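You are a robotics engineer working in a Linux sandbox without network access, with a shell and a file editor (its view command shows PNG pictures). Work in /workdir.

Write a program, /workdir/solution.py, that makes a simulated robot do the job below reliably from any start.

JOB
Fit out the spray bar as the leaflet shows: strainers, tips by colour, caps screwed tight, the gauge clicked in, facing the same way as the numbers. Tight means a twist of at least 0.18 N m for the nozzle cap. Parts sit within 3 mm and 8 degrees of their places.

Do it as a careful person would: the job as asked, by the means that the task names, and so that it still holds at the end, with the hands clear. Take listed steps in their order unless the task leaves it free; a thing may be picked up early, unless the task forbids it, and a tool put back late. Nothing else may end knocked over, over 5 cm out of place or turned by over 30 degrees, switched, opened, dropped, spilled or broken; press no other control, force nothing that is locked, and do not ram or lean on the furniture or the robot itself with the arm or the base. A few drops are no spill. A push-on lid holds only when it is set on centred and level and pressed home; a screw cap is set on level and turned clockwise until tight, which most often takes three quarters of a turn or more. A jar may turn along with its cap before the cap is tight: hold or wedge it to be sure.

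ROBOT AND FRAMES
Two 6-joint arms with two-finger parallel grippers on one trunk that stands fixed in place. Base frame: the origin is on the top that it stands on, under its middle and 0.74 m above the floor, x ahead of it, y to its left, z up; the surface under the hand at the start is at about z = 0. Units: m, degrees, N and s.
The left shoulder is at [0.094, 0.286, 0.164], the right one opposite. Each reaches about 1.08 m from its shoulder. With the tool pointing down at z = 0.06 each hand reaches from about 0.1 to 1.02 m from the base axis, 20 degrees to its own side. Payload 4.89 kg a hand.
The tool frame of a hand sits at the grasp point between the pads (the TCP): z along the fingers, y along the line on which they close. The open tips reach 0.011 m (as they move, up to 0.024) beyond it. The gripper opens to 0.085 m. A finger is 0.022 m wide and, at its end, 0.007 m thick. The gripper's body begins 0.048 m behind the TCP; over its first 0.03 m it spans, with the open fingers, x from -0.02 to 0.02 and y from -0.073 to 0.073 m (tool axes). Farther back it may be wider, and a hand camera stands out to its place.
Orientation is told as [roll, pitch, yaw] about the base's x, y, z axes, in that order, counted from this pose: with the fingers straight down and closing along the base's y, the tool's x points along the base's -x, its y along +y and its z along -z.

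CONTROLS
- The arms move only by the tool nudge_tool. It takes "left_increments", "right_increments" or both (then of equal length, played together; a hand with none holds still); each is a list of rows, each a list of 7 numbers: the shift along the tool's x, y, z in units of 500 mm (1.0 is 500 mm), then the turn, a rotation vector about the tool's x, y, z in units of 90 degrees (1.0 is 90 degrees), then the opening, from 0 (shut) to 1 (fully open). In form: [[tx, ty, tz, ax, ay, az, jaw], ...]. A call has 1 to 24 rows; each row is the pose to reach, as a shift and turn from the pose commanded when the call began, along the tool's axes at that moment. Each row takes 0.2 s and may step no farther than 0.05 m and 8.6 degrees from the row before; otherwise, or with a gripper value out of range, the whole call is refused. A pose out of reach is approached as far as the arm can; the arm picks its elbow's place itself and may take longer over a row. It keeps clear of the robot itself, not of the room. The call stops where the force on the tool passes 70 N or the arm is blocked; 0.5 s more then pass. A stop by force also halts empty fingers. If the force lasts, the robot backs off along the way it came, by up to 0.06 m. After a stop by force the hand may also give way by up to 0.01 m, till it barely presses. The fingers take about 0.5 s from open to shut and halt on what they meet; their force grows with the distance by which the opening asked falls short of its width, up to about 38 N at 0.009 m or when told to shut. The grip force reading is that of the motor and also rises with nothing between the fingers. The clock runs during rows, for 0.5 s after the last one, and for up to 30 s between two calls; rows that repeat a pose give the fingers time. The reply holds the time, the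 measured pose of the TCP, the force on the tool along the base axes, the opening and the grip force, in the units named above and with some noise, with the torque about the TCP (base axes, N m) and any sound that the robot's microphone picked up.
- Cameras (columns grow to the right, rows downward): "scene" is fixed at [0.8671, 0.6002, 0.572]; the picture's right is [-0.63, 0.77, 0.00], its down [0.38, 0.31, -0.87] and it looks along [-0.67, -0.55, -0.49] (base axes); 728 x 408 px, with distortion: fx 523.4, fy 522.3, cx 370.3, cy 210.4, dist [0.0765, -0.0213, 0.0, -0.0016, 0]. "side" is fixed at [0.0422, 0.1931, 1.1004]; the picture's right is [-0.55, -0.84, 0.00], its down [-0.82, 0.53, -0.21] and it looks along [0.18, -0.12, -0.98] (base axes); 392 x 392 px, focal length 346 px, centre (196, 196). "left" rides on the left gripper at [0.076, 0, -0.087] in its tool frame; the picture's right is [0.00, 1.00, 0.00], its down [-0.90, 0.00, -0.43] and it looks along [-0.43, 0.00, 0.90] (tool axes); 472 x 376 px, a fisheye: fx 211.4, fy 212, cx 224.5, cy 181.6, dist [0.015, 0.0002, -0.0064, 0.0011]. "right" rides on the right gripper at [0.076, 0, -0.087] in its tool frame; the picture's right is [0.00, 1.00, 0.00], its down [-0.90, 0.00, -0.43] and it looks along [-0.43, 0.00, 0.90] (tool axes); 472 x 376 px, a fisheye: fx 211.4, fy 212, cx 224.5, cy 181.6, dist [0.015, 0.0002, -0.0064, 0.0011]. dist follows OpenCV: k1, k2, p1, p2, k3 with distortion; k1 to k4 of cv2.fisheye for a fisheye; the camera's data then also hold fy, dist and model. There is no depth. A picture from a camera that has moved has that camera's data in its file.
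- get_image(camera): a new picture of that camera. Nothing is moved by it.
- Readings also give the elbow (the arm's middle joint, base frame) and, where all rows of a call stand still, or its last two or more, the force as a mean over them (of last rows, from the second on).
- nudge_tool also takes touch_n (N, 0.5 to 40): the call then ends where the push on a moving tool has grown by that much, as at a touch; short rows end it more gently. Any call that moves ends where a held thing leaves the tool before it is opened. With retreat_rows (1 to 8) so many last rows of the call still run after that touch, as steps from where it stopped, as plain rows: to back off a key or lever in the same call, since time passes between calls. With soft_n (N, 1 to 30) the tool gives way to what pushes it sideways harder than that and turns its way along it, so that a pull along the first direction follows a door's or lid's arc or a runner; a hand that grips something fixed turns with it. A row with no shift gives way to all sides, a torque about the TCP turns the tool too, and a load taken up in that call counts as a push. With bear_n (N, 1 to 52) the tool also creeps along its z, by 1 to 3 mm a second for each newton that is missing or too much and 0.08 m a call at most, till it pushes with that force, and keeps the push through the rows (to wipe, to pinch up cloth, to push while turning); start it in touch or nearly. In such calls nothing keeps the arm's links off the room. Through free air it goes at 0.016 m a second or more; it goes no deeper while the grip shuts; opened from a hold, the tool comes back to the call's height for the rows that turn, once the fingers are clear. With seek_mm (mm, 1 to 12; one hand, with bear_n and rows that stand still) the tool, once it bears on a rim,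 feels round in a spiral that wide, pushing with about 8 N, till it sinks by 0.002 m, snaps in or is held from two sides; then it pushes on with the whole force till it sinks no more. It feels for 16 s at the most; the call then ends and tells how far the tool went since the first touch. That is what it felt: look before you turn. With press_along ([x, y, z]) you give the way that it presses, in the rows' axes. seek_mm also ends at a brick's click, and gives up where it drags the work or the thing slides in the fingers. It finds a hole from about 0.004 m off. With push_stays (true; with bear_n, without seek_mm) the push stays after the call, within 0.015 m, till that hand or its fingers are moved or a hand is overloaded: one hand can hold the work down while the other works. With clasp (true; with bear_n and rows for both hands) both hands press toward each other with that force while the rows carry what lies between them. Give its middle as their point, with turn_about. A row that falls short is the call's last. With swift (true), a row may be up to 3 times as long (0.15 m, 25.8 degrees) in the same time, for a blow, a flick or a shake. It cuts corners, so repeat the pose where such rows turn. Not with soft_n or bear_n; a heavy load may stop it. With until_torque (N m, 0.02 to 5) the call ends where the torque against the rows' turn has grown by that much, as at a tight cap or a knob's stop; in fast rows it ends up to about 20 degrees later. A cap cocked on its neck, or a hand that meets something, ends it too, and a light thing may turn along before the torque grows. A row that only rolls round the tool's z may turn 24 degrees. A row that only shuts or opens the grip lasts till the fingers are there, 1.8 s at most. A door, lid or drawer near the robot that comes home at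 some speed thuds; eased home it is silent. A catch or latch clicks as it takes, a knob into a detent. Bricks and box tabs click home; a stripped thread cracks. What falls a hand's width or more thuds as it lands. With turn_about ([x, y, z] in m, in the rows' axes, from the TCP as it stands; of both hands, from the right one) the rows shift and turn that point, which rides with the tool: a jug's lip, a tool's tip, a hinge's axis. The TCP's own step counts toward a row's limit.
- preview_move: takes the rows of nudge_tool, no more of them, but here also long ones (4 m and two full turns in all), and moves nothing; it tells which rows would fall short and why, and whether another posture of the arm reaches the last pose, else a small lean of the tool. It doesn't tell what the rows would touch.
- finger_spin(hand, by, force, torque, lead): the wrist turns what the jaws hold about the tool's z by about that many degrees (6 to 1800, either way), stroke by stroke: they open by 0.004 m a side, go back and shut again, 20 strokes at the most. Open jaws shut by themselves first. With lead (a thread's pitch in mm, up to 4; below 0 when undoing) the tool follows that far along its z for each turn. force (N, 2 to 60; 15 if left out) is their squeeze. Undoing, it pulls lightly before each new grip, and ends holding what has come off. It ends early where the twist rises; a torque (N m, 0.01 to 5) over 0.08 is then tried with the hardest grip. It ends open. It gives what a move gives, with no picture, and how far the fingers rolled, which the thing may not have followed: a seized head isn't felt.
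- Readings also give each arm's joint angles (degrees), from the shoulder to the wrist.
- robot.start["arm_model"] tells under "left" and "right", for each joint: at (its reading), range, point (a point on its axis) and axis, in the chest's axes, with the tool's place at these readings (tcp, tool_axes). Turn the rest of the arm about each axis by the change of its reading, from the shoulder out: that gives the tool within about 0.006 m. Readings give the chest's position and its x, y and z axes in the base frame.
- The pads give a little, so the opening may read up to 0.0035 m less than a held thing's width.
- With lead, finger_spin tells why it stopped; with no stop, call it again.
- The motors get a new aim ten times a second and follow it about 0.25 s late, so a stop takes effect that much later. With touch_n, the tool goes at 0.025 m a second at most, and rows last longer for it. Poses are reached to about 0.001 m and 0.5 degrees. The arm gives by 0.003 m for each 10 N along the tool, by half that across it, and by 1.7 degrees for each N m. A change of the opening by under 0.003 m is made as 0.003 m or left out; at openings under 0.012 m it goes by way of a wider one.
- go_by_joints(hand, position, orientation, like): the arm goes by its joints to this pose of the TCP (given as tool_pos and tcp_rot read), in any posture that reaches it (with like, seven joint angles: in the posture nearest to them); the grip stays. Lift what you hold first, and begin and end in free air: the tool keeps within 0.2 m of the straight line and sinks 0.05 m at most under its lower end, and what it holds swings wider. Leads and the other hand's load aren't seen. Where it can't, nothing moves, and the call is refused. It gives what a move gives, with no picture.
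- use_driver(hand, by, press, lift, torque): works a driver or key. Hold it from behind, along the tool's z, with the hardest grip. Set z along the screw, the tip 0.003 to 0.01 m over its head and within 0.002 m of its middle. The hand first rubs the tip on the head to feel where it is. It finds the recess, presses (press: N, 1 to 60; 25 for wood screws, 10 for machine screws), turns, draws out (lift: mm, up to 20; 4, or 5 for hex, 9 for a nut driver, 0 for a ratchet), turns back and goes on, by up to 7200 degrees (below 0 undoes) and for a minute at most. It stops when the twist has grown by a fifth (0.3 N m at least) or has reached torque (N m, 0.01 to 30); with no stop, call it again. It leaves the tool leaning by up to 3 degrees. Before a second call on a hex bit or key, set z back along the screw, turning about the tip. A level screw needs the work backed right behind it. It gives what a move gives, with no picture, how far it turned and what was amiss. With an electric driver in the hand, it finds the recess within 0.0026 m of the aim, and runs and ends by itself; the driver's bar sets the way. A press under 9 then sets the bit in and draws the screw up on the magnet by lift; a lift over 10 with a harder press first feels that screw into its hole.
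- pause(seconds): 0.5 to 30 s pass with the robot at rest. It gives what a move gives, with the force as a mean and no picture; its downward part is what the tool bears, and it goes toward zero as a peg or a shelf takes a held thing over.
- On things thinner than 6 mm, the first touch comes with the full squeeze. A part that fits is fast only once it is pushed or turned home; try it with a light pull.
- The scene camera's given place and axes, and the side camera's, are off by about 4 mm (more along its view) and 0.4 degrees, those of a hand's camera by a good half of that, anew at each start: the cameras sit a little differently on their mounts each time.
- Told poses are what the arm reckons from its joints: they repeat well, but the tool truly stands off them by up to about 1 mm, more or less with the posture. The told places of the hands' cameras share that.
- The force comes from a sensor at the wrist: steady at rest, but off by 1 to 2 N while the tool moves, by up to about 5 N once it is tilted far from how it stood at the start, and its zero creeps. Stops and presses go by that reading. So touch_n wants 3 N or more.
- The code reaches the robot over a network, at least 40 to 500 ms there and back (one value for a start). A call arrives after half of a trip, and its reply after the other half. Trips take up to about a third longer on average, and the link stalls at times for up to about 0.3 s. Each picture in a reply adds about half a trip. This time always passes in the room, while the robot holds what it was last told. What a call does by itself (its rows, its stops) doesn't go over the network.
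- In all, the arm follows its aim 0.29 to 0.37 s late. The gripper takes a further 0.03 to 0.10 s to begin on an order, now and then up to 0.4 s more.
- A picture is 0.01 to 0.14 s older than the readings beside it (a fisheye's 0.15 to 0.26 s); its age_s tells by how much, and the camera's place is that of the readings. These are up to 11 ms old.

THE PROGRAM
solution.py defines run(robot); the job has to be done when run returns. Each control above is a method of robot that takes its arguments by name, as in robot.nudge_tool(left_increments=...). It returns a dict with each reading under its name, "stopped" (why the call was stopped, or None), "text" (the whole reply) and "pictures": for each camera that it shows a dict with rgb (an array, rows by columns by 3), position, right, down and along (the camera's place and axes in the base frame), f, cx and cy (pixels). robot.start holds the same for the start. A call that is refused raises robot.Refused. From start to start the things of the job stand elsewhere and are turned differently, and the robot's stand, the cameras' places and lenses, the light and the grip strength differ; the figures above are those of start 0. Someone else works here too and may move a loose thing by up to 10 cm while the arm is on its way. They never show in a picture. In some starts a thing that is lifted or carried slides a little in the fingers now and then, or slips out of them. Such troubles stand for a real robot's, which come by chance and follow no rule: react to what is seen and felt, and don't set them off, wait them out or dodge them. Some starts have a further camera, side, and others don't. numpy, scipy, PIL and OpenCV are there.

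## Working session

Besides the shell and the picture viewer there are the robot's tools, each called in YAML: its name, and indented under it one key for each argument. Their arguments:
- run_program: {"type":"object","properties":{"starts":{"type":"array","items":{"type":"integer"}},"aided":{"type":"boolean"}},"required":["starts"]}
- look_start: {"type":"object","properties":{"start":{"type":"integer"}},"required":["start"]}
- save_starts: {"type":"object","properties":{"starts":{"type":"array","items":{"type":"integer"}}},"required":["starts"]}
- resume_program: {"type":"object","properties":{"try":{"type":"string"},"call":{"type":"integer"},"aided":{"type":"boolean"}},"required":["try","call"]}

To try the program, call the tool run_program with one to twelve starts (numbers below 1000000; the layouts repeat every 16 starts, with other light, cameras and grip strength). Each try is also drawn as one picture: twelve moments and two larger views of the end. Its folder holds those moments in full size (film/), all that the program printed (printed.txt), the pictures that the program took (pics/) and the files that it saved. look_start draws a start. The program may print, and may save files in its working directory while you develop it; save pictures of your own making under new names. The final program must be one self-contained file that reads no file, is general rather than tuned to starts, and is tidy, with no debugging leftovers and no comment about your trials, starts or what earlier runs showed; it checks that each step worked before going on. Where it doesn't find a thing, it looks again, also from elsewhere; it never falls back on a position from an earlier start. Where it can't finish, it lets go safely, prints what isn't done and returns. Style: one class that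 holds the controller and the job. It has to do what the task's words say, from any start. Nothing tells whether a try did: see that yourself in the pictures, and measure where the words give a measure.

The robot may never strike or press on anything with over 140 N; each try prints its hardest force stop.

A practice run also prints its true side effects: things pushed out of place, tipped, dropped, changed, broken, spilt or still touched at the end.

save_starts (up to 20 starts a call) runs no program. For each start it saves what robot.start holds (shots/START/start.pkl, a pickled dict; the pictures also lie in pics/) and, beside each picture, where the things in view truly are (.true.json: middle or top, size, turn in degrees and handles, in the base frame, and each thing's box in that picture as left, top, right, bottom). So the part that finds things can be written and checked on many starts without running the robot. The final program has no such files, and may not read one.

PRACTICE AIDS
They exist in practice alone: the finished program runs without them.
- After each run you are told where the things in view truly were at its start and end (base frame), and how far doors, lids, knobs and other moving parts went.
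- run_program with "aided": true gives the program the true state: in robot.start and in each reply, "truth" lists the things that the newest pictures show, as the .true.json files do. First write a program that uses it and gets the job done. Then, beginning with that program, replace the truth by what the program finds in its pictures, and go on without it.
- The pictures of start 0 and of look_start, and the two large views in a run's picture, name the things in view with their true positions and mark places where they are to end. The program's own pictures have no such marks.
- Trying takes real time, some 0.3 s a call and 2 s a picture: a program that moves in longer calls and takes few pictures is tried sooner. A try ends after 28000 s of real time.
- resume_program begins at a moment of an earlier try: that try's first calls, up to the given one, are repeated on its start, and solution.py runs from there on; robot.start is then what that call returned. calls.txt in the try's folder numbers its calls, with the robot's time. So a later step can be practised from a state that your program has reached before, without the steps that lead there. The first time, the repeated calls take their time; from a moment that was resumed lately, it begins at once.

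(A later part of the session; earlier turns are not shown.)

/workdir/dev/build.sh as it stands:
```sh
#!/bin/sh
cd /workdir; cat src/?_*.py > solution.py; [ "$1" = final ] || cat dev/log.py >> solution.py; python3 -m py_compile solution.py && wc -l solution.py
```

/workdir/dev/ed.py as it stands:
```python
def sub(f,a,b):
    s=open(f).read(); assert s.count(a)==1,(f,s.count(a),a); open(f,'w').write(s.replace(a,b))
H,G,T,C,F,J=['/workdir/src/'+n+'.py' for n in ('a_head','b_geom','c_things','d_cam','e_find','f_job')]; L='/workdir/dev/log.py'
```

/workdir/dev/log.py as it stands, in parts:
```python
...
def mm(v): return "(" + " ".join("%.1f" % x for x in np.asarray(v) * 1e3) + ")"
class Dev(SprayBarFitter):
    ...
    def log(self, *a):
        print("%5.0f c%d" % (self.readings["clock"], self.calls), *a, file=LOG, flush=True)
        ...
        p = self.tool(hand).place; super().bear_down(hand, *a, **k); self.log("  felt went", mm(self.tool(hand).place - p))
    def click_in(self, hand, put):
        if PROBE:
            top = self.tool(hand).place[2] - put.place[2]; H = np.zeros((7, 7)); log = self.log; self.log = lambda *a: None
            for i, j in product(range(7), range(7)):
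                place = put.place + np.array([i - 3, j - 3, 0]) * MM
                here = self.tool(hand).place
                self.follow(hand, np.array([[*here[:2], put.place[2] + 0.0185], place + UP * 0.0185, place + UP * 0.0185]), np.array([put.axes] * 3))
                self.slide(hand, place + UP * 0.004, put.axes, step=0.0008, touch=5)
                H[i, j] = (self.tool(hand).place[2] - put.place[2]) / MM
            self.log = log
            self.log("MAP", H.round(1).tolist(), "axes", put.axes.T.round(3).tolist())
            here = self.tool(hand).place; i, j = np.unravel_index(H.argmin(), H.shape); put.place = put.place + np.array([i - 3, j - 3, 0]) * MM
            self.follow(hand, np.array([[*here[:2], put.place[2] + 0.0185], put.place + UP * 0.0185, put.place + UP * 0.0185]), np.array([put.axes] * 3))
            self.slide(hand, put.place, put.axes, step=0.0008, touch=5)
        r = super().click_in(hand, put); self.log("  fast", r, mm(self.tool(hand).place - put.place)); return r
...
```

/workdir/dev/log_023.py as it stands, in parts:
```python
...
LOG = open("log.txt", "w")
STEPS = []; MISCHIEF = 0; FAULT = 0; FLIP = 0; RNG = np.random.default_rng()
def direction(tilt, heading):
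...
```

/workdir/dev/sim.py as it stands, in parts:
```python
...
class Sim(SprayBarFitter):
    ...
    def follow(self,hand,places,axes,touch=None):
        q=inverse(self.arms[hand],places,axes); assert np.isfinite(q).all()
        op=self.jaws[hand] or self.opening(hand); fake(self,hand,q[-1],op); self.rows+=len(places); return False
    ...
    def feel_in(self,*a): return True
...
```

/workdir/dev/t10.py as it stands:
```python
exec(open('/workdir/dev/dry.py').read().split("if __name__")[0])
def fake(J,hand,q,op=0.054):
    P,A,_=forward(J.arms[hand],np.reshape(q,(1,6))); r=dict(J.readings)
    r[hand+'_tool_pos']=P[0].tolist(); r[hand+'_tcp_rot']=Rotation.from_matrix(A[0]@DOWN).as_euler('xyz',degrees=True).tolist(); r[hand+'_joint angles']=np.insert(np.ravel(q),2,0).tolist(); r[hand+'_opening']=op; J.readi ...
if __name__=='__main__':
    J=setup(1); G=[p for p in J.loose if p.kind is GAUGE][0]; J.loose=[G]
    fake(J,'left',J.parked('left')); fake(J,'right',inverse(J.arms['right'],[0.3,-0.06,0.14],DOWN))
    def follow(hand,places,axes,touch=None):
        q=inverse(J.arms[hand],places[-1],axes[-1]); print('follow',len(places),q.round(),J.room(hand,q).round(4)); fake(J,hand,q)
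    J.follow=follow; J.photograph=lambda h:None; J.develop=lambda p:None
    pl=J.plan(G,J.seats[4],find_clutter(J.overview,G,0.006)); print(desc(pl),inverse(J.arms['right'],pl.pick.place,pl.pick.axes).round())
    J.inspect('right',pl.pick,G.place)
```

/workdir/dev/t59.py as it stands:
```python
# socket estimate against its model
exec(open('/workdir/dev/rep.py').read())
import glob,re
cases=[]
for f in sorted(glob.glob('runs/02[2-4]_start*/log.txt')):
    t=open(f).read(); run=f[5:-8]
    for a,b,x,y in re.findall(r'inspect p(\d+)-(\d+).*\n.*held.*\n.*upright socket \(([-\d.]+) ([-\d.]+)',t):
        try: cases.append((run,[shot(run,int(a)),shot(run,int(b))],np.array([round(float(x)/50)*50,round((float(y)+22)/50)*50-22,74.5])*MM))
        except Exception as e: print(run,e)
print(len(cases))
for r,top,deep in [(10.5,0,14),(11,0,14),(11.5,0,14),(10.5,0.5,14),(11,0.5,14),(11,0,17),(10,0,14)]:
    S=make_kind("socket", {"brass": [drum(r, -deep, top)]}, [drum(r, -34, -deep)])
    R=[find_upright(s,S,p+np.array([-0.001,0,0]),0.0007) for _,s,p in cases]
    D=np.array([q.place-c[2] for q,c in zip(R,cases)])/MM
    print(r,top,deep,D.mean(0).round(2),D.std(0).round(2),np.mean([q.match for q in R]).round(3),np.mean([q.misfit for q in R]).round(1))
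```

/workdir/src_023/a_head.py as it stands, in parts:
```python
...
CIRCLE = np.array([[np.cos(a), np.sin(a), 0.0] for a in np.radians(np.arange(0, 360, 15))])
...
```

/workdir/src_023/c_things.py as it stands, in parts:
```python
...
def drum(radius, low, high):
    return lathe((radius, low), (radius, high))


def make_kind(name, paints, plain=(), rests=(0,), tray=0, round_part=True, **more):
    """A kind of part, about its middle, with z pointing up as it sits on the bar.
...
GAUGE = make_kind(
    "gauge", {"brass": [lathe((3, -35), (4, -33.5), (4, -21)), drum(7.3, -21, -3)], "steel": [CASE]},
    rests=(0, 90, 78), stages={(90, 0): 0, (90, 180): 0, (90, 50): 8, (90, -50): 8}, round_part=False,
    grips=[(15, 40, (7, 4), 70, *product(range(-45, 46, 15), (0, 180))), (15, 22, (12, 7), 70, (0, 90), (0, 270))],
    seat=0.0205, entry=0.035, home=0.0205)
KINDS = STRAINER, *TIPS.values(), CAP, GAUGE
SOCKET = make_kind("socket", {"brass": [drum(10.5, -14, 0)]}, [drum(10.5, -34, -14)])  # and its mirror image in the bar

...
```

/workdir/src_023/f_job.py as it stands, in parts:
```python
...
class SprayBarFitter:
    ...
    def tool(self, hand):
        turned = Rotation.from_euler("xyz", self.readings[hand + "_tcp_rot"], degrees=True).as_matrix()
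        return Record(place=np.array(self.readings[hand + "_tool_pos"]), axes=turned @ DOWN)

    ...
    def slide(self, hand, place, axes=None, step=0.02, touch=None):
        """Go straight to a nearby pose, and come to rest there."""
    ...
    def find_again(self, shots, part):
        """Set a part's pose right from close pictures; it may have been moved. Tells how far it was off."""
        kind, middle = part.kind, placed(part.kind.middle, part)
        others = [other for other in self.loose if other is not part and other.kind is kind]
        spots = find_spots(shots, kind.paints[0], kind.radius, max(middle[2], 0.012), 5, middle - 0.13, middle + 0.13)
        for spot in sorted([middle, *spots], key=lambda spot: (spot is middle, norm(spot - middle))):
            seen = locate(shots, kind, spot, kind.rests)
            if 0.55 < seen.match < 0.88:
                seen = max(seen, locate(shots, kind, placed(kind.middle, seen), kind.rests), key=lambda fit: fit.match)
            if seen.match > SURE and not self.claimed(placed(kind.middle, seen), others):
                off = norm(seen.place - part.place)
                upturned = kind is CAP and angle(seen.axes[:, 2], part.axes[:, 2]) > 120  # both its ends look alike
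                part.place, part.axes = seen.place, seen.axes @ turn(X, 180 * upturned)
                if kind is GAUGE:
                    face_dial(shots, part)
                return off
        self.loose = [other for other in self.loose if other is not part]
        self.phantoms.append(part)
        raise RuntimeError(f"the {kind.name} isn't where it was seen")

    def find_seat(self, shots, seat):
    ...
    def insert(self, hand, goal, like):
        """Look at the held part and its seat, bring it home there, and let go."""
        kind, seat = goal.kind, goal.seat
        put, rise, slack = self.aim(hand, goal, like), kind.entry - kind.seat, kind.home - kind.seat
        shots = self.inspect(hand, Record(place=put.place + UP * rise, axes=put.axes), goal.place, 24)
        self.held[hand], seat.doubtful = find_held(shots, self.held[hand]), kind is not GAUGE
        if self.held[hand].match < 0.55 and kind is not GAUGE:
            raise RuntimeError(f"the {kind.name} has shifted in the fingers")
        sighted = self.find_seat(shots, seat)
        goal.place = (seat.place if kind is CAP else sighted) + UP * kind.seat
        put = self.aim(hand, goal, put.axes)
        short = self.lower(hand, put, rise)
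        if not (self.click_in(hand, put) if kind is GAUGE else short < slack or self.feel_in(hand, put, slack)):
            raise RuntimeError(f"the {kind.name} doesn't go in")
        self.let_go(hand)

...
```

```bash
cd /workdir && sed -i 's/^for r,top,deep in .*/for r,top,deep in [(10,0,14),(10,-0.5,14),(10,-1,14),(9.5,0,14),(9.5,-0.5,14),(10,-0.5,16),(10,-0.5,19),(10,-0.5,12),(10,-1,16)]:/' dev/t59.py && OMP_NUM_THREADS=1 timeout 560 python3 dev/t59.py
```

```text
34
10 0 14 [ 0.94  0.3  -0.21] [0.64 0.45 0.14] 0.978 3.8
10 -0.5 14 [ 0.66  0.29 -0.1 ] [0.6  0.45 0.13] 0.979 3.3
10 -1 14 [ 0.37  0.28 -0.02] [0.6  0.45 0.12] 0.98 3.0
9.5 0 14 [ 0.78  0.29 -0.07] [0.61 0.44 0.14] 0.981 2.4
9.5 -0.5 14 [0.51 0.27 0.02] [0.58 0.46 0.13] 0.981 2.3
10 -0.5 16 [ 0.61  0.28 -0.1 ] [0.6  0.46 0.14] 0.978 3.9
10 -0.5 19 [ 0.54  0.28 -0.12] [0.62 0.44 0.14] 0.976 4.9
10 -0.5 12 [ 0.7   0.3  -0.11] [0.6  0.45 0.13] 0.98 2.7
10 -1 16 [ 0.32  0.26 -0.02] [0.6  0.45 0.13] 0.979 3.6
```

```bash
cd /workdir && cp dev/log_023.py dev/log.py && python3 - <<'E'
exec(open('dev/ed.py').read())
sub(T,'SOCKET = make_kind("socket", {"brass": [drum(10.5, -14, 0)]}, [drum(10.5, -34, -14)])','SOCKET = make_kind("socket", {"brass": [drum(9.7, -13, -1)]}, [drum(9.7, -34, -13)])')
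sub(J,'''        if not (self.click_in(hand, put) if kind is GAUGE else short < slack or self.feel_in(hand, put, slack)):
            raise RuntimeError(f"the {kind.name} doesn't go in")
''','''        if kind is GAUGE:
            home = self.find_mouth(hand, put) and self.click_in(hand, put)
        else:
            home = short < slack or self.feel_in(hand, put, slack)
        if not home:
            raise RuntimeError(f"the {kind.name} doesn't go in")
''')
sub(J,'''    def click_in(self, hand, put):
''','''    def find_mouth(self, hand, put):
        """Touch down at points round the aim till the gauge's spigot dips into the socket; tells whether it did."""
        aim, place = put.place, self.tool(hand).place
        rim = aim[2] + 0.015
        for shift in (*CIRCLE[::4] * 0.002, *CIRCLE[::2] * 0.004):
            if place[2] < rim - 0.002:
                break
            rim, put.place = max(rim, place[2]), aim + shift
            over = np.append(put.place[:2], rim + 0.004)
            self.follow(hand, np.array([(*place[:2], over[2]), over, over]), np.array([put.axes] * 3))
            self.slide(hand, put.place, put.axes, step=0.0008, touch=5)
            place = self.tool(hand).place
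        return place[2] < rim - 0.002

    def click_in(self, hand, put):
''')
sub(L,'''    def click_in(self, hand, put):
''','''    def find_mouth(self, hand, put):
        a, c = put.place, self.calls; r = super().find_mouth(hand, put); self.log("  mouth", r, "touches", (self.calls - c) // 2, mm(self.tool(hand).place - a)); return r
    def click_in(self, hand, put):
''')
sub(L,'STEPS = []; MISCHIEF = 0;','STEPS = [12]; MISCHIEF = 0.0022;')
E
grep -n "click_in\|feel_in" dev/sim.py; dev/build.sh
```

```text
22:    def feel_in(self,*a): return True
23:    def click_in(self,*a): return True
1598 solution.py
```

run_program:
  starts: [98,101,74,80,103,96,99,73,107,65,77,76]
  aided: true

```text
start 98: the program ran to its end; ended at 124 s after 42 calls; force stops 0; side effects: none; picture: runs/025_start98/film.png
truly, at the start (base frame, m): nozzle strainer middle [0.097, 0.239, 0.017], turned -56.0 degrees; spray tip middle [0.381, 0.15, 0.012], turned -75.0 degrees; nozzle strainer middle [0.123, 0.199, 0.017], turned -56.0 degrees; spray tip middle [0.227, 0.328, 0.012], turned -75.0 degrees; nozzle strainer middle [0.15, 0.159, 0.017], turned -56.0 degrees; spray tip middle [0.275, 0.095, 0.012], turned -76.0 degrees; nozzle strainer middle [0.2, 0.066, 0.008], turned -168.0 degrees; spray tip middle [0.356, 0.266, 0.012], turned 128.0 degrees; nozzle cap middle [0.363, -0.261, 0.01], turned -19.0 degrees; nozzle cap middle [0.171, -0.37, 0.018], turned 167.0 degrees; nozzle cap middle [0.239, -0.348, 0.018], turned -72.0 degrees; nozzle cap middle [0.478, -0.417, 0.01], turned 72.0 degrees; pressure gauge middle [0.434, -0.273, 0.011], turned 16.0 degrees; leaflet middle [0.596, -0.154, 0.133], turned -91.0 degrees; black tip block middle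 [0.295, 0.245, 0.006], turned -90.0 degrees; blue gauge block middle [0.375, -0.37, 0.011], turned -90.0 degrees
truly, at the end (base frame, m): nozzle strainer middle [0.097, 0.239, 0.017], turned -56.0 degrees; spray tip middle [0.381, 0.15, 0.012], turned -75.0 degrees; nozzle strainer middle [0.123, 0.199, 0.017], turned -56.0 degrees; spray tip middle [0.227, 0.328, 0.012], turned -75.0 degrees; nozzle strainer middle [0.15, 0.159, 0.017], turned -56.0 degrees; spray tip middle [0.275, 0.095, 0.012], turned -76.0 degrees; nozzle strainer middle [0.2, 0.066, 0.008], turned -168.0 degrees; spray tip middle [0.356, 0.266, 0.012], turned 128.0 degrees; nozzle cap middle [0.363, -0.261, 0.01], turned -19.0 degrees; nozzle cap middle [0.171, -0.37, 0.018], turned 167.0 degrees; nozzle cap middle [0.239, -0.348, 0.018], turned -72.0 degrees; nozzle cap middle [0.478, -0.417, 0.01], turned 72.0 degrees; pressure gauge middle [0.25, -0.222, 0.095], turned -91.0 degrees; blue gauge block middle [0.375, -0.37, 0.011], turned -90.0 degrees; white kitting board middle [0.206, -0.377, 0.006], turned -94.0 degrees; black tip block middle [0.295, 0.245, 0.006], turned -90.0 degrees
left 0 setbacks 0

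start 101: the program ran to its end; ended at 126 s after 45 calls; force stops 0; side effects: none; picture: runs/025_start101/film.png
truly, at the start (base frame, m): nozzle strainer middle [0.301, 0.429, 0.012], turned -154.0 degrees; spray tip middle [0.278, 0.175, 0.012], turned -33.0 degrees; nozzle strainer middle [0.276, 0.225, 0.012], turned 97.0 degrees; spray tip middle [0.532, 0.358, 0.012], turned -78.0 degrees; nozzle strainer middle [0.16, 0.247, 0.017], turned -68.0 degrees; spray tip middle [0.424, 0.225, 0.012], turned 74.0 degrees; nozzle strainer middle [0.177, 0.202, 0.017], turned -68.0 degrees; spray tip middle [0.542, 0.271, 0.012], turned -39.0 degrees; nozzle cap middle [0.201, -0.289, 0.018], turned -117.0 degrees; nozzle cap middle [0.181, -0.364, 0.018], turned 69.0 degrees; nozzle cap middle [0.288, -0.265, 0.01], turned 21.0 degrees; nozzle cap middle [0.414, -0.431, 0.01], turned -103.0 degrees; pressure gauge middle [0.557, -0.336, 0.011], turned 125.0 degrees; leaflet middle [0.583, 0.014, 0.133], turned -83.0 degrees; blue gauge block middle [0.425, -0.32, 0.011], turned -90.0 degrees; black tip block middle [0.345, 0.295, 0.006], turned -90.0 degrees
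truly, at the end (base frame, m): nozzle strainer middle [0.301, 0.429, 0.012], turned -154.0 degrees; spray tip middle [0.278, 0.175, 0.012], turned -33.0 degrees; nozzle strainer middle [0.276, 0.225, 0.012], turned 97.0 degrees; spray tip middle [0.532, 0.358, 0.012], turned -78.0 degrees; nozzle strainer middle [0.16, 0.247, 0.017], turned -68.0 degrees; spray tip middle [0.424, 0.225, 0.012], turned 74.0 degrees; nozzle strainer middle [0.177, 0.202, 0.017], turned -68.0 degrees; spray tip middle [0.542, 0.271, 0.012], turned -39.0 degrees; nozzle cap middle [0.201, -0.289, 0.018], turned -117.0 degrees; nozzle cap middle [0.181, -0.364, 0.018], turned 69.0 degrees; nozzle cap middle [0.288, -0.265, 0.01], turned 21.0 degrees; nozzle cap middle [0.414, -0.431, 0.01], turned -103.0 degrees; pressure gauge middle [0.3, -0.172, 0.095], turned -90.0 degrees; blue gauge block middle [0.425, -0.32, 0.011], turned -90.0 degrees; black tip block middle [0.345, 0.295, 0.006], turned -90.0 degrees; white kitting board middle [0.215, -0.331, 0.006], turned -117.0 degrees
left 0 setbacks 0

start 74: the program ran to its end; ended at 99 s after 35 calls; force stops 0; side effects: none; picture: runs/025_start74/film.png
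truly, at the start (base frame, m): nozzle strainer middle [0.237, 0.4, 0.012], turned 81.0 degrees; spray tip middle [0.44, 0.253, 0.012], turned -30.0 degrees; nozzle strainer middle [0.259, 0.306, 0.012], turned -111.0 degrees; spray tip middle [0.294, 0.397, 0.012], turned 79.0 degrees; nozzle strainer middle [0.144, 0.204, 0.017], turned -83.0 degrees; spray tip middle [0.392, 0.134, 0.012], turned 82.0 degrees; nozzle strainer middle [0.239, 0.164, 0.012], turned -84.0 degrees; spray tip middle [0.41, 0.315, 0.012], turned -130.0 degrees; nozzle cap middle [0.102, -0.195, 0.01], turned -18.0 degrees; nozzle cap middle [0.167, -0.344, 0.01], turned -54.0 degrees; nozzle cap middle [0.328, -0.262, 0.01], turned 85.0 degrees; nozzle cap middle [0.334, -0.381, 0.018], turned -58.0 degrees; pressure gauge middle [0.406, -0.193, 0.011], turned 42.0 degrees; leaflet middle [0.612, 0.04, 0.133], turned -92.0 degrees; blue gauge block middle [0.425, -0.32, 0.011], turned -90.0 degrees; black tip block middle [0.345, 0.295, 0.006], turned -90.0 degrees
truly, at the end (base frame, m): nozzle strainer middle [0.237, 0.4, 0.012], turned 81.0 degrees; spray tip middle [0.44, 0.253, 0.012], turned -30.0 degrees; nozzle strainer middle [0.259, 0.306, 0.012], turned -111.0 degrees; spray tip middle [0.294, 0.397, 0.012], turned 79.0 degrees; nozzle strainer middle [0.144, 0.204, 0.017], turned -83.0 degrees; spray tip middle [0.392, 0.134, 0.012], turned 82.0 degrees; nozzle strainer middle [0.239, 0.164, 0.012], turned -84.0 degrees; spray tip middle [0.41, 0.315, 0.012], turned -130.0 degrees; nozzle cap middle [0.102, -0.195, 0.01], turned -18.0 degrees; nozzle cap middle [0.167, -0.344, 0.01], turned -54.0 degrees; nozzle cap middle [0.328, -0.262, 0.01], turned 85.0 degrees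; nozzle cap middle [0.334, -0.381, 0.018], turned -58.0 degrees; pressure gauge middle [0.3, -0.172, 0.095], turned -90.0 degrees; blue gauge block middle [0.425, -0.32, 0.011], turned -90.0 degrees; white kitting board middle [0.304, -0.349, 0.006], turned -91.0 degrees; black tip block middle [0.345, 0.295, 0.006], turned -90.0 degrees
left 0 setbacks 0

start 80: the program ran to its end; ended at 143 s after 52 calls; force stops 0; side effects: none; picture: runs/025_start80/film.png
truly, at the start (base frame, m): nozzle strainer middle [0.185, 0.381, 0.012], turned -31.0 degrees; spray tip middle [0.345, 0.271, 0.018], turned -90.0 degrees; nozzle strainer middle [0.396, 0.356, 0.012], turned 11.0 degrees; spray tip middle [0.321, 0.422, 0.009], turned 70.0 degrees; nozzle strainer middle [0.156, 0.131, 0.012], turned 176.0 degrees; spray tip middle [0.42, 0.239, 0.012], turned 71.0 degrees; nozzle strainer middle [0.182, 0.234, 0.012], turned 30.0 degrees; spray tip middle [0.495, 0.237, 0.012], turned 176.0 degrees; nozzle cap middle [0.182, -0.168, 0.01], turned 21.0 degrees; nozzle cap middle [0.199, -0.384, 0.018], turned -96.0 degrees; nozzle cap middle [0.277, -0.344, 0.018], turned -85.0 degrees; nozzle cap middle [0.259, -0.403, 0.018], turned -74.0 degrees; pressure gauge middle [0.449, -0.082, 0.011], turned 140.0 degrees; leaflet middle [0.641, 0.008, 0.133], turned -89.0 degrees; black tip block middle [0.345, 0.295, 0.006], turned -90.0 degrees; blue gauge block middle [0.425, -0.32, 0.011], turned -90.0 degrees
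truly, at the end (base frame, m): nozzle strainer middle [0.185, 0.381, 0.012], turned -31.0 degrees; spray tip middle [0.345, 0.271, 0.018], turned -90.0 degrees; nozzle strainer middle [0.396, 0.356, 0.012], turned 11.0 degrees; spray tip middle [0.321, 0.422, 0.009], turned 70.0 degrees; nozzle strainer middle [0.156, 0.131, 0.012], turned 176.0 degrees; spray tip middle [0.42, 0.239, 0.012], turned 71.0 degrees; nozzle strainer middle [0.182, 0.234, 0.012], turned 30.0 degrees; spray tip middle [0.495, 0.237, 0.012], turned 176.0 degrees; nozzle cap middle [0.182, -0.168, 0.01], turned 21.0 degrees; nozzle cap middle [0.199, -0.384, 0.018], turned -96.0 degrees; nozzle cap middle [0.277, -0.344, 0.018], turned -85.0 degrees; nozzle cap middle [0.259, -0.403, 0.018], turned -74.0 degrees; pressure gauge middle [0.3, -0.172, 0.095], turned -90.0 degrees; blue gauge block middle [0.425, -0.32, 0.011], turned -90.0 degrees; black tip block middle [0.345, 0.295, 0.006], turned -90.0 degrees; white kitting board middle [0.238, -0.364, 0.006], turned -107.0 degrees
left 0 setbacks 1

start 103: the program ran to its end; ended at 155 s after 57 calls; force stops 0; side effects: none; picture: runs/025_start103/film.png
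truly, at the start (base frame, m): nozzle strainer middle [0.182, 0.319, 0.012], turned -113.0 degrees; spray tip middle [0.168, 0.044, 0.012], turned 176.0 degrees; nozzle strainer middle [0.14, 0.109, 0.012], turned 156.0 degrees; spray tip middle [0.243, 0.331, 0.012], turned 119.0 degrees; nozzle strainer middle [0.154, 0.198, 0.012], turned -85.0 degrees; spray tip middle [0.32, 0.106, 0.009], turned -91.0 degrees; nozzle strainer middle [0.129, 0.021, 0.012], turned -5.0 degrees; spray tip middle [0.417, 0.207, 0.009], turned 88.0 degrees; nozzle cap middle [0.075, -0.263, 0.01], turned -57.0 degrees; nozzle cap middle [0.273, -0.439, 0.018], turned -75.0 degrees; nozzle cap middle [0.336, -0.413, 0.018], turned -65.0 degrees; nozzle cap middle [0.362, -0.548, 0.01], turned 155.0 degrees; pressure gauge middle [0.539, -0.324, 0.011], turned -90.0 degrees; leaflet middle [0.582, -0.063, 0.133], turned -83.0 degrees; blue gauge block middle [0.425, -0.42, 0.011], turned -90.0 degrees; black tip block middle [0.359, 0.201, 0.006], turned -84.0 degrees
truly, at the end (base frame, m): nozzle strainer middle [0.182, 0.319, 0.012], turned -113.0 degrees; spray tip middle [0.168, 0.044, 0.012], turned 176.0 degrees; nozzle strainer middle [0.14, 0.109, 0.012], turned 156.0 degrees; spray tip middle [0.243, 0.331, 0.012], turned 119.0 degrees; nozzle strainer middle [0.154, 0.198, 0.012], turned -85.0 degrees; spray tip middle [0.32, 0.106, 0.009], turned -91.0 degrees; nozzle strainer middle [0.129, 0.021, 0.012], turned -5.0 degrees; spray tip middle [0.417, 0.207, 0.009], turned 88.0 degrees; nozzle cap middle [0.075, -0.263, 0.01], turned -57.0 degrees; nozzle cap middle [0.273, -0.439, 0.018], turned -75.0 degrees; nozzle cap middle [0.336, -0.413, 0.018], turned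 -65.0 degrees; nozzle cap middle [0.362, -0.548, 0.01], turned 155.0 degrees; pressure gauge middle [0.3, -0.272, 0.095], turned -91.0 degrees; blue gauge block middle [0.425, -0.42, 0.011], turned -90.0 degrees; white kitting board middle [0.301, -0.406, 0.006], turned -86.0 degrees
left 0 setbacks 0

start 96: the program ran to its end; ended at 1464 s after 371 calls; force stops 0; side effects: none; picture: runs/025_start96/film.png
truly, at the start (base frame, m): nozzle strainer middle [0.185, 0.381, 0.012], turned -31.0 degrees; spray tip middle [0.345, 0.271, 0.018], turned -90.0 degrees; nozzle strainer middle [0.396, 0.356, 0.012], turned 11.0 degrees; spray tip middle [0.321, 0.422, 0.009], turned 70.0 degrees; nozzle strainer middle [0.156, 0.131, 0.012], turned 176.0 degrees; spray tip middle [0.42, 0.239, 0.012], turned 71.0 degrees; nozzle strainer middle [0.182, 0.234, 0.012], turned 30.0 degrees; spray tip middle [0.495, 0.237, 0.012], turned 176.0 degrees; nozzle cap middle [0.182, -0.168, 0.01], turned 21.0 degrees; nozzle cap middle [0.199, -0.384, 0.018], turned -96.0 degrees; nozzle cap middle [0.277, -0.344, 0.018], turned -85.0 degrees; nozzle cap middle [0.259, -0.403, 0.018], turned -74.0 degrees; pressure gauge middle [0.449, -0.082, 0.011], turned 140.0 degrees; leaflet middle [0.641, 0.008, 0.133], turned -89.0 degrees; black tip block middle [0.345, 0.295, 0.006], turned -90.0 degrees; white strainer block middle [0.255, 0.295, 0.007], turned -90.0 degrees
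truly, at the end (base frame, m): nozzle strainer middle [0.185, 0.381, 0.012], turned -31.0 degrees; spray tip middle [0.344, 0.267, 0.018], turned -89.0 degrees; nozzle strainer middle [0.396, 0.356, 0.012], turned 11.0 degrees; spray tip middle [0.321, 0.422, 0.009], turned 70.0 degrees; nozzle strainer middle [0.156, 0.131, 0.012], turned 176.0 degrees; spray tip middle [0.42, 0.239, 0.012], turned 71.0 degrees; nozzle strainer middle [0.182, 0.234, 0.012], turned 30.0 degrees; spray tip middle [0.495, 0.237, 0.012], turned 176.0 degrees; nozzle cap middle [0.182, -0.168, 0.01], turned 21.0 degrees; nozzle cap middle [0.199, -0.384, 0.018], turned -96.0 degrees; nozzle cap middle [0.277, -0.344, 0.018], turned -85.0 degrees; nozzle cap middle [0.259, -0.403, 0.018], turned -74.0 degrees; pressure gauge middle [0.299, -0.172, 0.099], turned -89.0 degrees; blue gauge block middle [0.425, -0.32, 0.011], turned -90.0 degrees; black tip block middle [0.344, 0.291, 0.006], turned -89.0 degrees; white kitting board middle [0.238, -0.364, 0.006], turned -107.0 degrees
Stopped: gauge could not be fitted. Not done: gauge.
left 1 setbacks 15

start 99: the program ran to its end; ended at 119 s after 37 calls; force stops 0; side effects: none; picture: runs/025_start99/film.png
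truly, at the start (base frame, m): nozzle strainer middle [0.18, 0.359, 0.012], turned -4.0 degrees; spray tip middle [0.439, 0.236, 0.018], turned -91.0 degrees; nozzle strainer middle [0.276, 0.296, 0.017], turned -94.0 degrees; spray tip middle [0.475, 0.333, 0.011], turned 67.0 degrees; nozzle strainer middle [0.272, 0.248, 0.017], turned -94.0 degrees; spray tip middle [0.357, 0.178, 0.012], turned 11.0 degrees; nozzle strainer middle [0.113, 0.147, 0.012], turned 3.0 degrees; spray tip middle [0.356, 0.247, 0.012], turned 23.0 degrees; nozzle cap middle [0.262, -0.199, 0.01], turned 21.0 degrees; nozzle cap middle [0.05, -0.26, 0.01], turned 106.0 degrees; nozzle cap middle [0.326, -0.345, 0.018], turned 85.0 degrees; nozzle cap middle [0.189, -0.461, 0.01], turned 129.0 degrees; pressure gauge middle [0.433, -0.374, 0.035], turned 92.0 degrees; leaflet middle [0.596, -0.026, 0.133], turned -86.0 degrees; black tip block middle [0.439, 0.26, 0.006], turned -91.0 degrees; white strainer block middle [0.274, 0.272, 0.007], turned -94.0 degrees
truly, at the end (base frame, m): nozzle strainer middle [0.18, 0.359, 0.012], turned -4.0 degrees; spray tip middle [0.439, 0.236, 0.018], turned -91.0 degrees; nozzle strainer middle [0.276, 0.296, 0.017], turned -94.0 degrees; spray tip middle [0.475, 0.333, 0.011], turned 67.0 degrees; nozzle strainer middle [0.272, 0.248, 0.017], turned -94.0 degrees; spray tip middle [0.357, 0.178, 0.012], turned 11.0 degrees; nozzle strainer middle [0.113, 0.147, 0.012], turned 3.0 degrees; spray tip middle [0.356, 0.247, 0.012], turned 23.0 degrees; nozzle cap middle [0.262, -0.199, 0.01], turned 21.0 degrees; nozzle cap middle [0.05, -0.26, 0.01], turned 106.0 degrees; nozzle cap middle [0.326, -0.345, 0.018], turned 85.0 degrees; nozzle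 cap middle [0.189, -0.461, 0.01], turned 129.0 degrees; pressure gauge middle [0.3, -0.172, 0.095], turned -90.0 degrees; blue gauge block middle [0.425, -0.32, 0.011], turned -90.0 degrees; white kitting board middle [0.295, -0.32, 0.006], turned -90.0 degrees; black tip block middle [0.439, 0.26, 0.006], turned -91.0 degrees
left 0 setbacks 0

start 73: the program ran to its end; ended at 129 s after 48 calls; force stops 0; side effects: none; picture: runs/025_start73/film.png
truly, at the start (base frame, m): nozzle strainer middle [0.35, 0.4, 0.012], turned -155.0 degrees; spray tip middle [0.308, 0.202, 0.018], turned -96.0 degrees; nozzle strainer middle [0.054, 0.295, 0.012], turned 42.0 degrees; spray tip middle [0.349, 0.47, 0.012], turned -100.0 degrees; nozzle strainer middle [0.064, 0.227, 0.012], turned 104.0 degrees; spray tip middle [0.303, 0.154, 0.018], turned -96.0 degrees; nozzle strainer middle [0.223, 0.176, 0.012], turned -21.0 degrees; spray tip middle [0.288, 0.45, 0.012], turned 163.0 degrees; nozzle cap middle [0.01, -0.224, 0.01], turned 122.0 degrees; nozzle cap middle [0.301, -0.482, 0.01], turned 26.0 degrees; nozzle cap middle [0.276, -0.289, 0.018], turned -68.0 degrees; nozzle cap middle [0.367, -0.398, 0.01], turned -115.0 degrees; pressure gauge middle [0.327, -0.211, 0.011], turned 29.0 degrees; leaflet middle [0.522, 0.065, 0.133], turned -79.0 degrees; black tip block middle [0.311, 0.226, 0.006], turned -96.0 degrees; blue gauge block middle [0.375, -0.32, 0.011], turned -90.0 degrees
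truly, at the end (base frame, m): nozzle strainer middle [0.35, 0.4, 0.012], turned -155.0 degrees; spray tip middle [0.308, 0.202, 0.018], turned -96.0 degrees; nozzle strainer middle [0.054, 0.295, 0.012], turned 42.0 degrees; spray tip middle [0.349, 0.47, 0.012], turned -100.0 degrees; nozzle strainer middle [0.064, 0.227, 0.012], turned 104.0 degrees; spray tip middle [0.303, 0.154, 0.018], turned -96.0 degrees; nozzle strainer middle [0.223, 0.176, 0.012], turned -21.0 degrees; spray tip middle [0.288, 0.45, 0.012], turned 163.0 degrees; nozzle cap middle [0.01, -0.224, 0.01], turned 122.0 degrees; nozzle cap middle [0.301, -0.482, 0.01], turned 26.0 degrees; nozzle cap middle [0.276, -0.289, 0.018], turned -68.0 degrees; nozzle cap middle [0.367, -0.398, 0.01], turned -115.0 degrees; pressure gauge middle [0.25, -0.172, 0.095], turned -90.0 degrees; blue gauge block middle [0.375, -0.32, 0.011], turned -90.0 degrees; white kitting board middle [0.245, -0.32, 0.006], turned -90.0 degrees
left 0 setbacks 0

start 107: the program ran to its end; ended at 101 s after 34 calls; force stops 0; side effects: none; picture: runs/025_start107/film.png
truly, at the start (base frame, m): nozzle strainer middle [0.405, 0.411, 0.012], turned -143.0 degrees; spray tip middle [0.41, 0.232, 0.009], turned 91.0 degrees; nozzle strainer middle [0.167, 0.153, 0.017], turned -97.0 degrees; spray tip middle [0.442, 0.333, 0.012], turned 145.0 degrees; nozzle strainer middle [0.215, 0.111, 0.008], turned 100.0 degrees; spray tip middle [0.371, 0.111, 0.012], turned 136.0 degrees; nozzle strainer middle [0.252, 0.17, 0.012], turned -61.0 degrees; spray tip middle [0.492, 0.267, 0.012], turned -34.0 degrees; nozzle cap middle [0.22, -0.332, 0.018], turned 8.0 degrees; nozzle cap middle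 [0.332, -0.501, 0.01], turned -129.0 degrees; nozzle cap middle [0.403, -0.268, 0.01], turned 50.0 degrees; nozzle cap middle [0.269, -0.384, 0.018], turned -71.0 degrees; pressure gauge middle [0.548, -0.31, 0.011], turned -39.0 degrees; leaflet middle [0.532, -0.006, 0.133], turned -88.0 degrees; blue gauge block middle [0.425, -0.37, 0.011], turned -90.0 degrees; black tip block middle [0.36, 0.267, 0.006], turned -93.0 degrees
truly, at the end (base frame, m): nozzle strainer middle [0.405, 0.411, 0.012], turned -143.0 degrees; spray tip middle [0.41, 0.232, 0.009], turned 91.0 degrees; nozzle strainer middle [0.167, 0.153, 0.017], turned -97.0 degrees; spray tip middle [0.442, 0.333, 0.012], turned 145.0 degrees; nozzle strainer middle [0.215, 0.111, 0.008], turned 100.0 degrees; spray tip middle [0.371, 0.111, 0.012], turned 136.0 degrees; nozzle strainer middle [0.252, 0.17, 0.012], turned -61.0 degrees; spray tip middle [0.492, 0.267, 0.012], turned -34.0 degrees; nozzle cap middle [0.22, -0.332, 0.018], turned 8.0 degrees; nozzle cap middle [0.332, -0.501, 0.01], turned -129.0 degrees; nozzle cap middle [0.403, -0.268, 0.01], turned 50.0 degrees; nozzle cap middle [0.269, -0.384, 0.018], turned -71.0 degrees; pressure gauge middle [0.3, -0.222, 0.095], turned -91.0 degrees; blue gauge block middle [0.425, -0.37, 0.011], turned -90.0 degrees; white kitting board middle [0.246, -0.346, 0.006], turned -104.0 degrees; black tip block middle [0.36, 0.267, 0.006], turned -93.0 degrees
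left 0 setbacks 0

start 65: the program ran to its end; ended at 117 s after 45 calls; force stops 0; side effects: none; picture: runs/025_start65/film.png
truly, at the start (base frame, m): nozzle strainer middle [0.27, 0.512, 0.012], turned 139.0 degrees; spray tip middle [0.422, 0.351, 0.012], turned -45.0 degrees; nozzle strainer middle [0.106, 0.229, 0.012], turned -84.0 degrees; spray tip middle [0.349, 0.537, 0.012], turned 14.0 degrees; nozzle strainer middle [0.255, 0.321, 0.017], turned -90.0 degrees; spray tip middle [0.345, 0.273, 0.018], turned -90.0 degrees; nozzle strainer middle [0.191, 0.201, 0.012], turned -171.0 degrees; spray tip middle [0.398, 0.276, 0.012], turned 114.0 degrees; nozzle cap middle [0.216, -0.163, 0.018], turned 6.0 degrees; nozzle cap middle [0.191, -0.369, 0.01], turned -118.0 degrees; nozzle cap middle [0.282, -0.177, 0.018], turned -95.0 degrees; nozzle cap middle [0.259, -0.372, 0.01], turned 94.0 degrees; pressure gauge middle [0.488, -0.341, 0.011], turned 169.0 degrees; leaflet middle [0.539, 0.056, 0.133], turned -89.0 degrees; black tip block middle [0.345, 0.345, 0.006], turned -90.0 degrees; white strainer block middle [0.255, 0.345, 0.007], turned -90.0 degrees
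truly, at the end (base frame, m): nozzle strainer middle [0.27, 0.512, 0.012], turned 139.0 degrees; spray tip middle [0.422, 0.351, 0.012], turned -45.0 degrees; nozzle strainer middle [0.106, 0.229, 0.012], turned -84.0 degrees; spray tip middle [0.349, 0.537, 0.012], turned 14.0 degrees; nozzle strainer middle [0.255, 0.321, 0.017], turned -90.0 degrees; spray tip middle [0.345, 0.273, 0.018], turned -90.0 degrees; nozzle strainer middle [0.191, 0.201, 0.012], turned -171.0 degrees; spray tip middle [0.398, 0.276, 0.012], turned 114.0 degrees; nozzle cap middle [0.216, -0.163, 0.018], turned 6.0 degrees; nozzle cap middle [0.191, -0.369, 0.01], turned -118.0 degrees; nozzle cap middle [0.282, -0.177, 0.018], turned -95.0 degrees; nozzle cap middle [0.259, -0.372, 0.01], turned 94.0 degrees; pressure gauge middle [0.301, -0.122, 0.095], turned -90.0 degrees; black tip block middle [0.345, 0.345, 0.006], turned -90.0 degrees; blue gauge block middle [0.425, -0.27, 0.011], turned -90.0 degrees; white strainer block middle [0.255, 0.345, 0.007], turned -90.0 degrees
left 0 setbacks 0

start 77: the program ran to its end; ended at 135 s after 47 calls; force stops 0; side effects: none; picture: runs/025_start77/film.png
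truly, at the start (base frame, m): nozzle strainer middle [0.195, 0.328, 0.012], turned 172.0 degrees; spray tip middle [0.338, 0.161, 0.012], turned 15.0 degrees; nozzle strainer middle [0.288, 0.328, 0.012], turned 111.0 degrees; spray tip middle [0.425, 0.362, 0.012], turned 31.0 degrees; nozzle strainer middle [0.074, 0.115, 0.012], turned -156.0 degrees; spray tip middle [0.382, 0.054, 0.012], turned -75.0 degrees; nozzle strainer middle [0.381, 0.118, 0.012], turned -20.0 degrees; spray tip middle [0.306, 0.276, 0.012], turned -79.0 degrees; nozzle cap middle [0.146, -0.156, 0.01], turned -86.0 degrees; nozzle cap middle [0.216, -0.386, 0.018], turned -78.0 degrees; nozzle cap middle [0.413, -0.229, 0.01], turned 109.0 degrees; nozzle cap middle [0.278, -0.384, 0.018], turned -56.0 degrees; pressure gauge middle [0.576, -0.239, 0.011], turned -23.0 degrees; leaflet middle [0.537, 0.07, 0.133], turned -82.0 degrees; black tip block middle [0.345, 0.295, 0.006], turned -90.0 degrees; blue gauge block middle [0.425, -0.32, 0.011], turned -90.0 degrees
truly, at the end (base frame, m): nozzle strainer middle [0.195, 0.328, 0.012], turned 172.0 degrees; spray tip middle [0.338, 0.161, 0.012], turned 15.0 degrees; nozzle strainer middle [0.288, 0.328, 0.012], turned 111.0 degrees; spray tip middle [0.425, 0.362, 0.012], turned 31.0 degrees; nozzle strainer middle [0.074, 0.115, 0.012], turned -156.0 degrees; spray tip middle [0.382, 0.054, 0.012], turned -75.0 degrees; nozzle strainer middle [0.381, 0.118, 0.012], turned -20.0 degrees; spray tip middle [0.306, 0.276, 0.012], turned -79.0 degrees; nozzle cap middle [0.146, -0.156, 0.01], turned -86.0 degrees; nozzle cap middle [0.216, -0.386, 0.018], turned -78.0 degrees; nozzle cap middle [0.413, -0.229, 0.01], turned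 109.0 degrees; nozzle cap middle [0.278, -0.384, 0.018], turned -56.0 degrees; pressure gauge middle [0.301, -0.172, 0.095], turned -90.0 degrees; blue gauge block middle [0.425, -0.32, 0.011], turned -90.0 degrees; black tip block middle [0.345, 0.295, 0.006], turned -90.0 degrees; white kitting board middle [0.246, -0.354, 0.006], turned -89.0 degrees
left 0 setbacks 0

start 76: the program ran to its end; ended at 110 s after 41 calls; force stops 0; side effects: none; picture: runs/025_start76/film.png
truly, at the start (base frame, m): nozzle strainer middle [0.357, 0.436, 0.012], turned 116.0 degrees; spray tip middle [0.453, 0.16, 0.018], turned -98.0 degrees; nozzle strainer middle [0.209, 0.33, 0.012], turned -91.0 degrees; spray tip middle [0.383, 0.388, 0.012], turned 83.0 degrees; nozzle strainer middle [0.199, 0.272, 0.012], turned 17.0 degrees; spray tip middle [0.333, 0.21, 0.012], turned -76.0 degrees; nozzle strainer middle [0.255, 0.223, 0.017], turned -90.0 degrees; spray tip middle [0.358, 0.326, 0.012], turned 158.0 degrees; nozzle cap middle [0.207, -0.24, 0.018], turned -39.0 degrees; nozzle cap middle [0.148, -0.305, 0.018], turned -93.0 degrees; nozzle cap middle [0.407, -0.165, 0.01], turned -108.0 degrees; nozzle cap middle [0.208, -0.32, 0.018], turned -71.0 degrees; pressure gauge middle [0.434, -0.459, 0.011], turned -15.0 degrees; leaflet middle [0.625, -0.057, 0.133], turned -93.0 degrees; blue gauge block middle [0.425, -0.32, 0.011], turned -90.0 degrees; black tip block middle [0.456, 0.183, 0.006], turned -98.0 degrees
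truly, at the end (base frame, m): nozzle strainer middle [0.357, 0.436, 0.012], turned 116.0 degrees; spray tip middle [0.453, 0.16, 0.018], turned -98.0 degrees; nozzle strainer middle [0.209, 0.33, 0.012], turned -91.0 degrees; spray tip middle [0.383, 0.388, 0.012], turned 83.0 degrees; nozzle strainer middle [0.199, 0.272, 0.012], turned 17.0 degrees; spray tip middle [0.333, 0.21, 0.012], turned -76.0 degrees; nozzle strainer middle [0.255, 0.223, 0.017], turned -90.0 degrees; spray tip middle [0.358, 0.326, 0.012], turned 158.0 degrees; nozzle cap middle [0.207, -0.24, 0.018], turned -39.0 degrees; nozzle cap middle [0.148, -0.305, 0.018], turned -93.0 degrees; nozzle cap middle [0.407, -0.165, 0.01], turned -108.0 degrees; nozzle cap middle [0.208, -0.32, 0.018], turned -71.0 degrees; pressure gauge middle [0.3, -0.172, 0.095], turned -90.0 degrees; blue gauge block middle [0.425, -0.32, 0.011], turned -90.0 degrees; white strainer block middle [0.255, 0.295, 0.007], turned -90.0 degrees
left 0 setbacks 0
```

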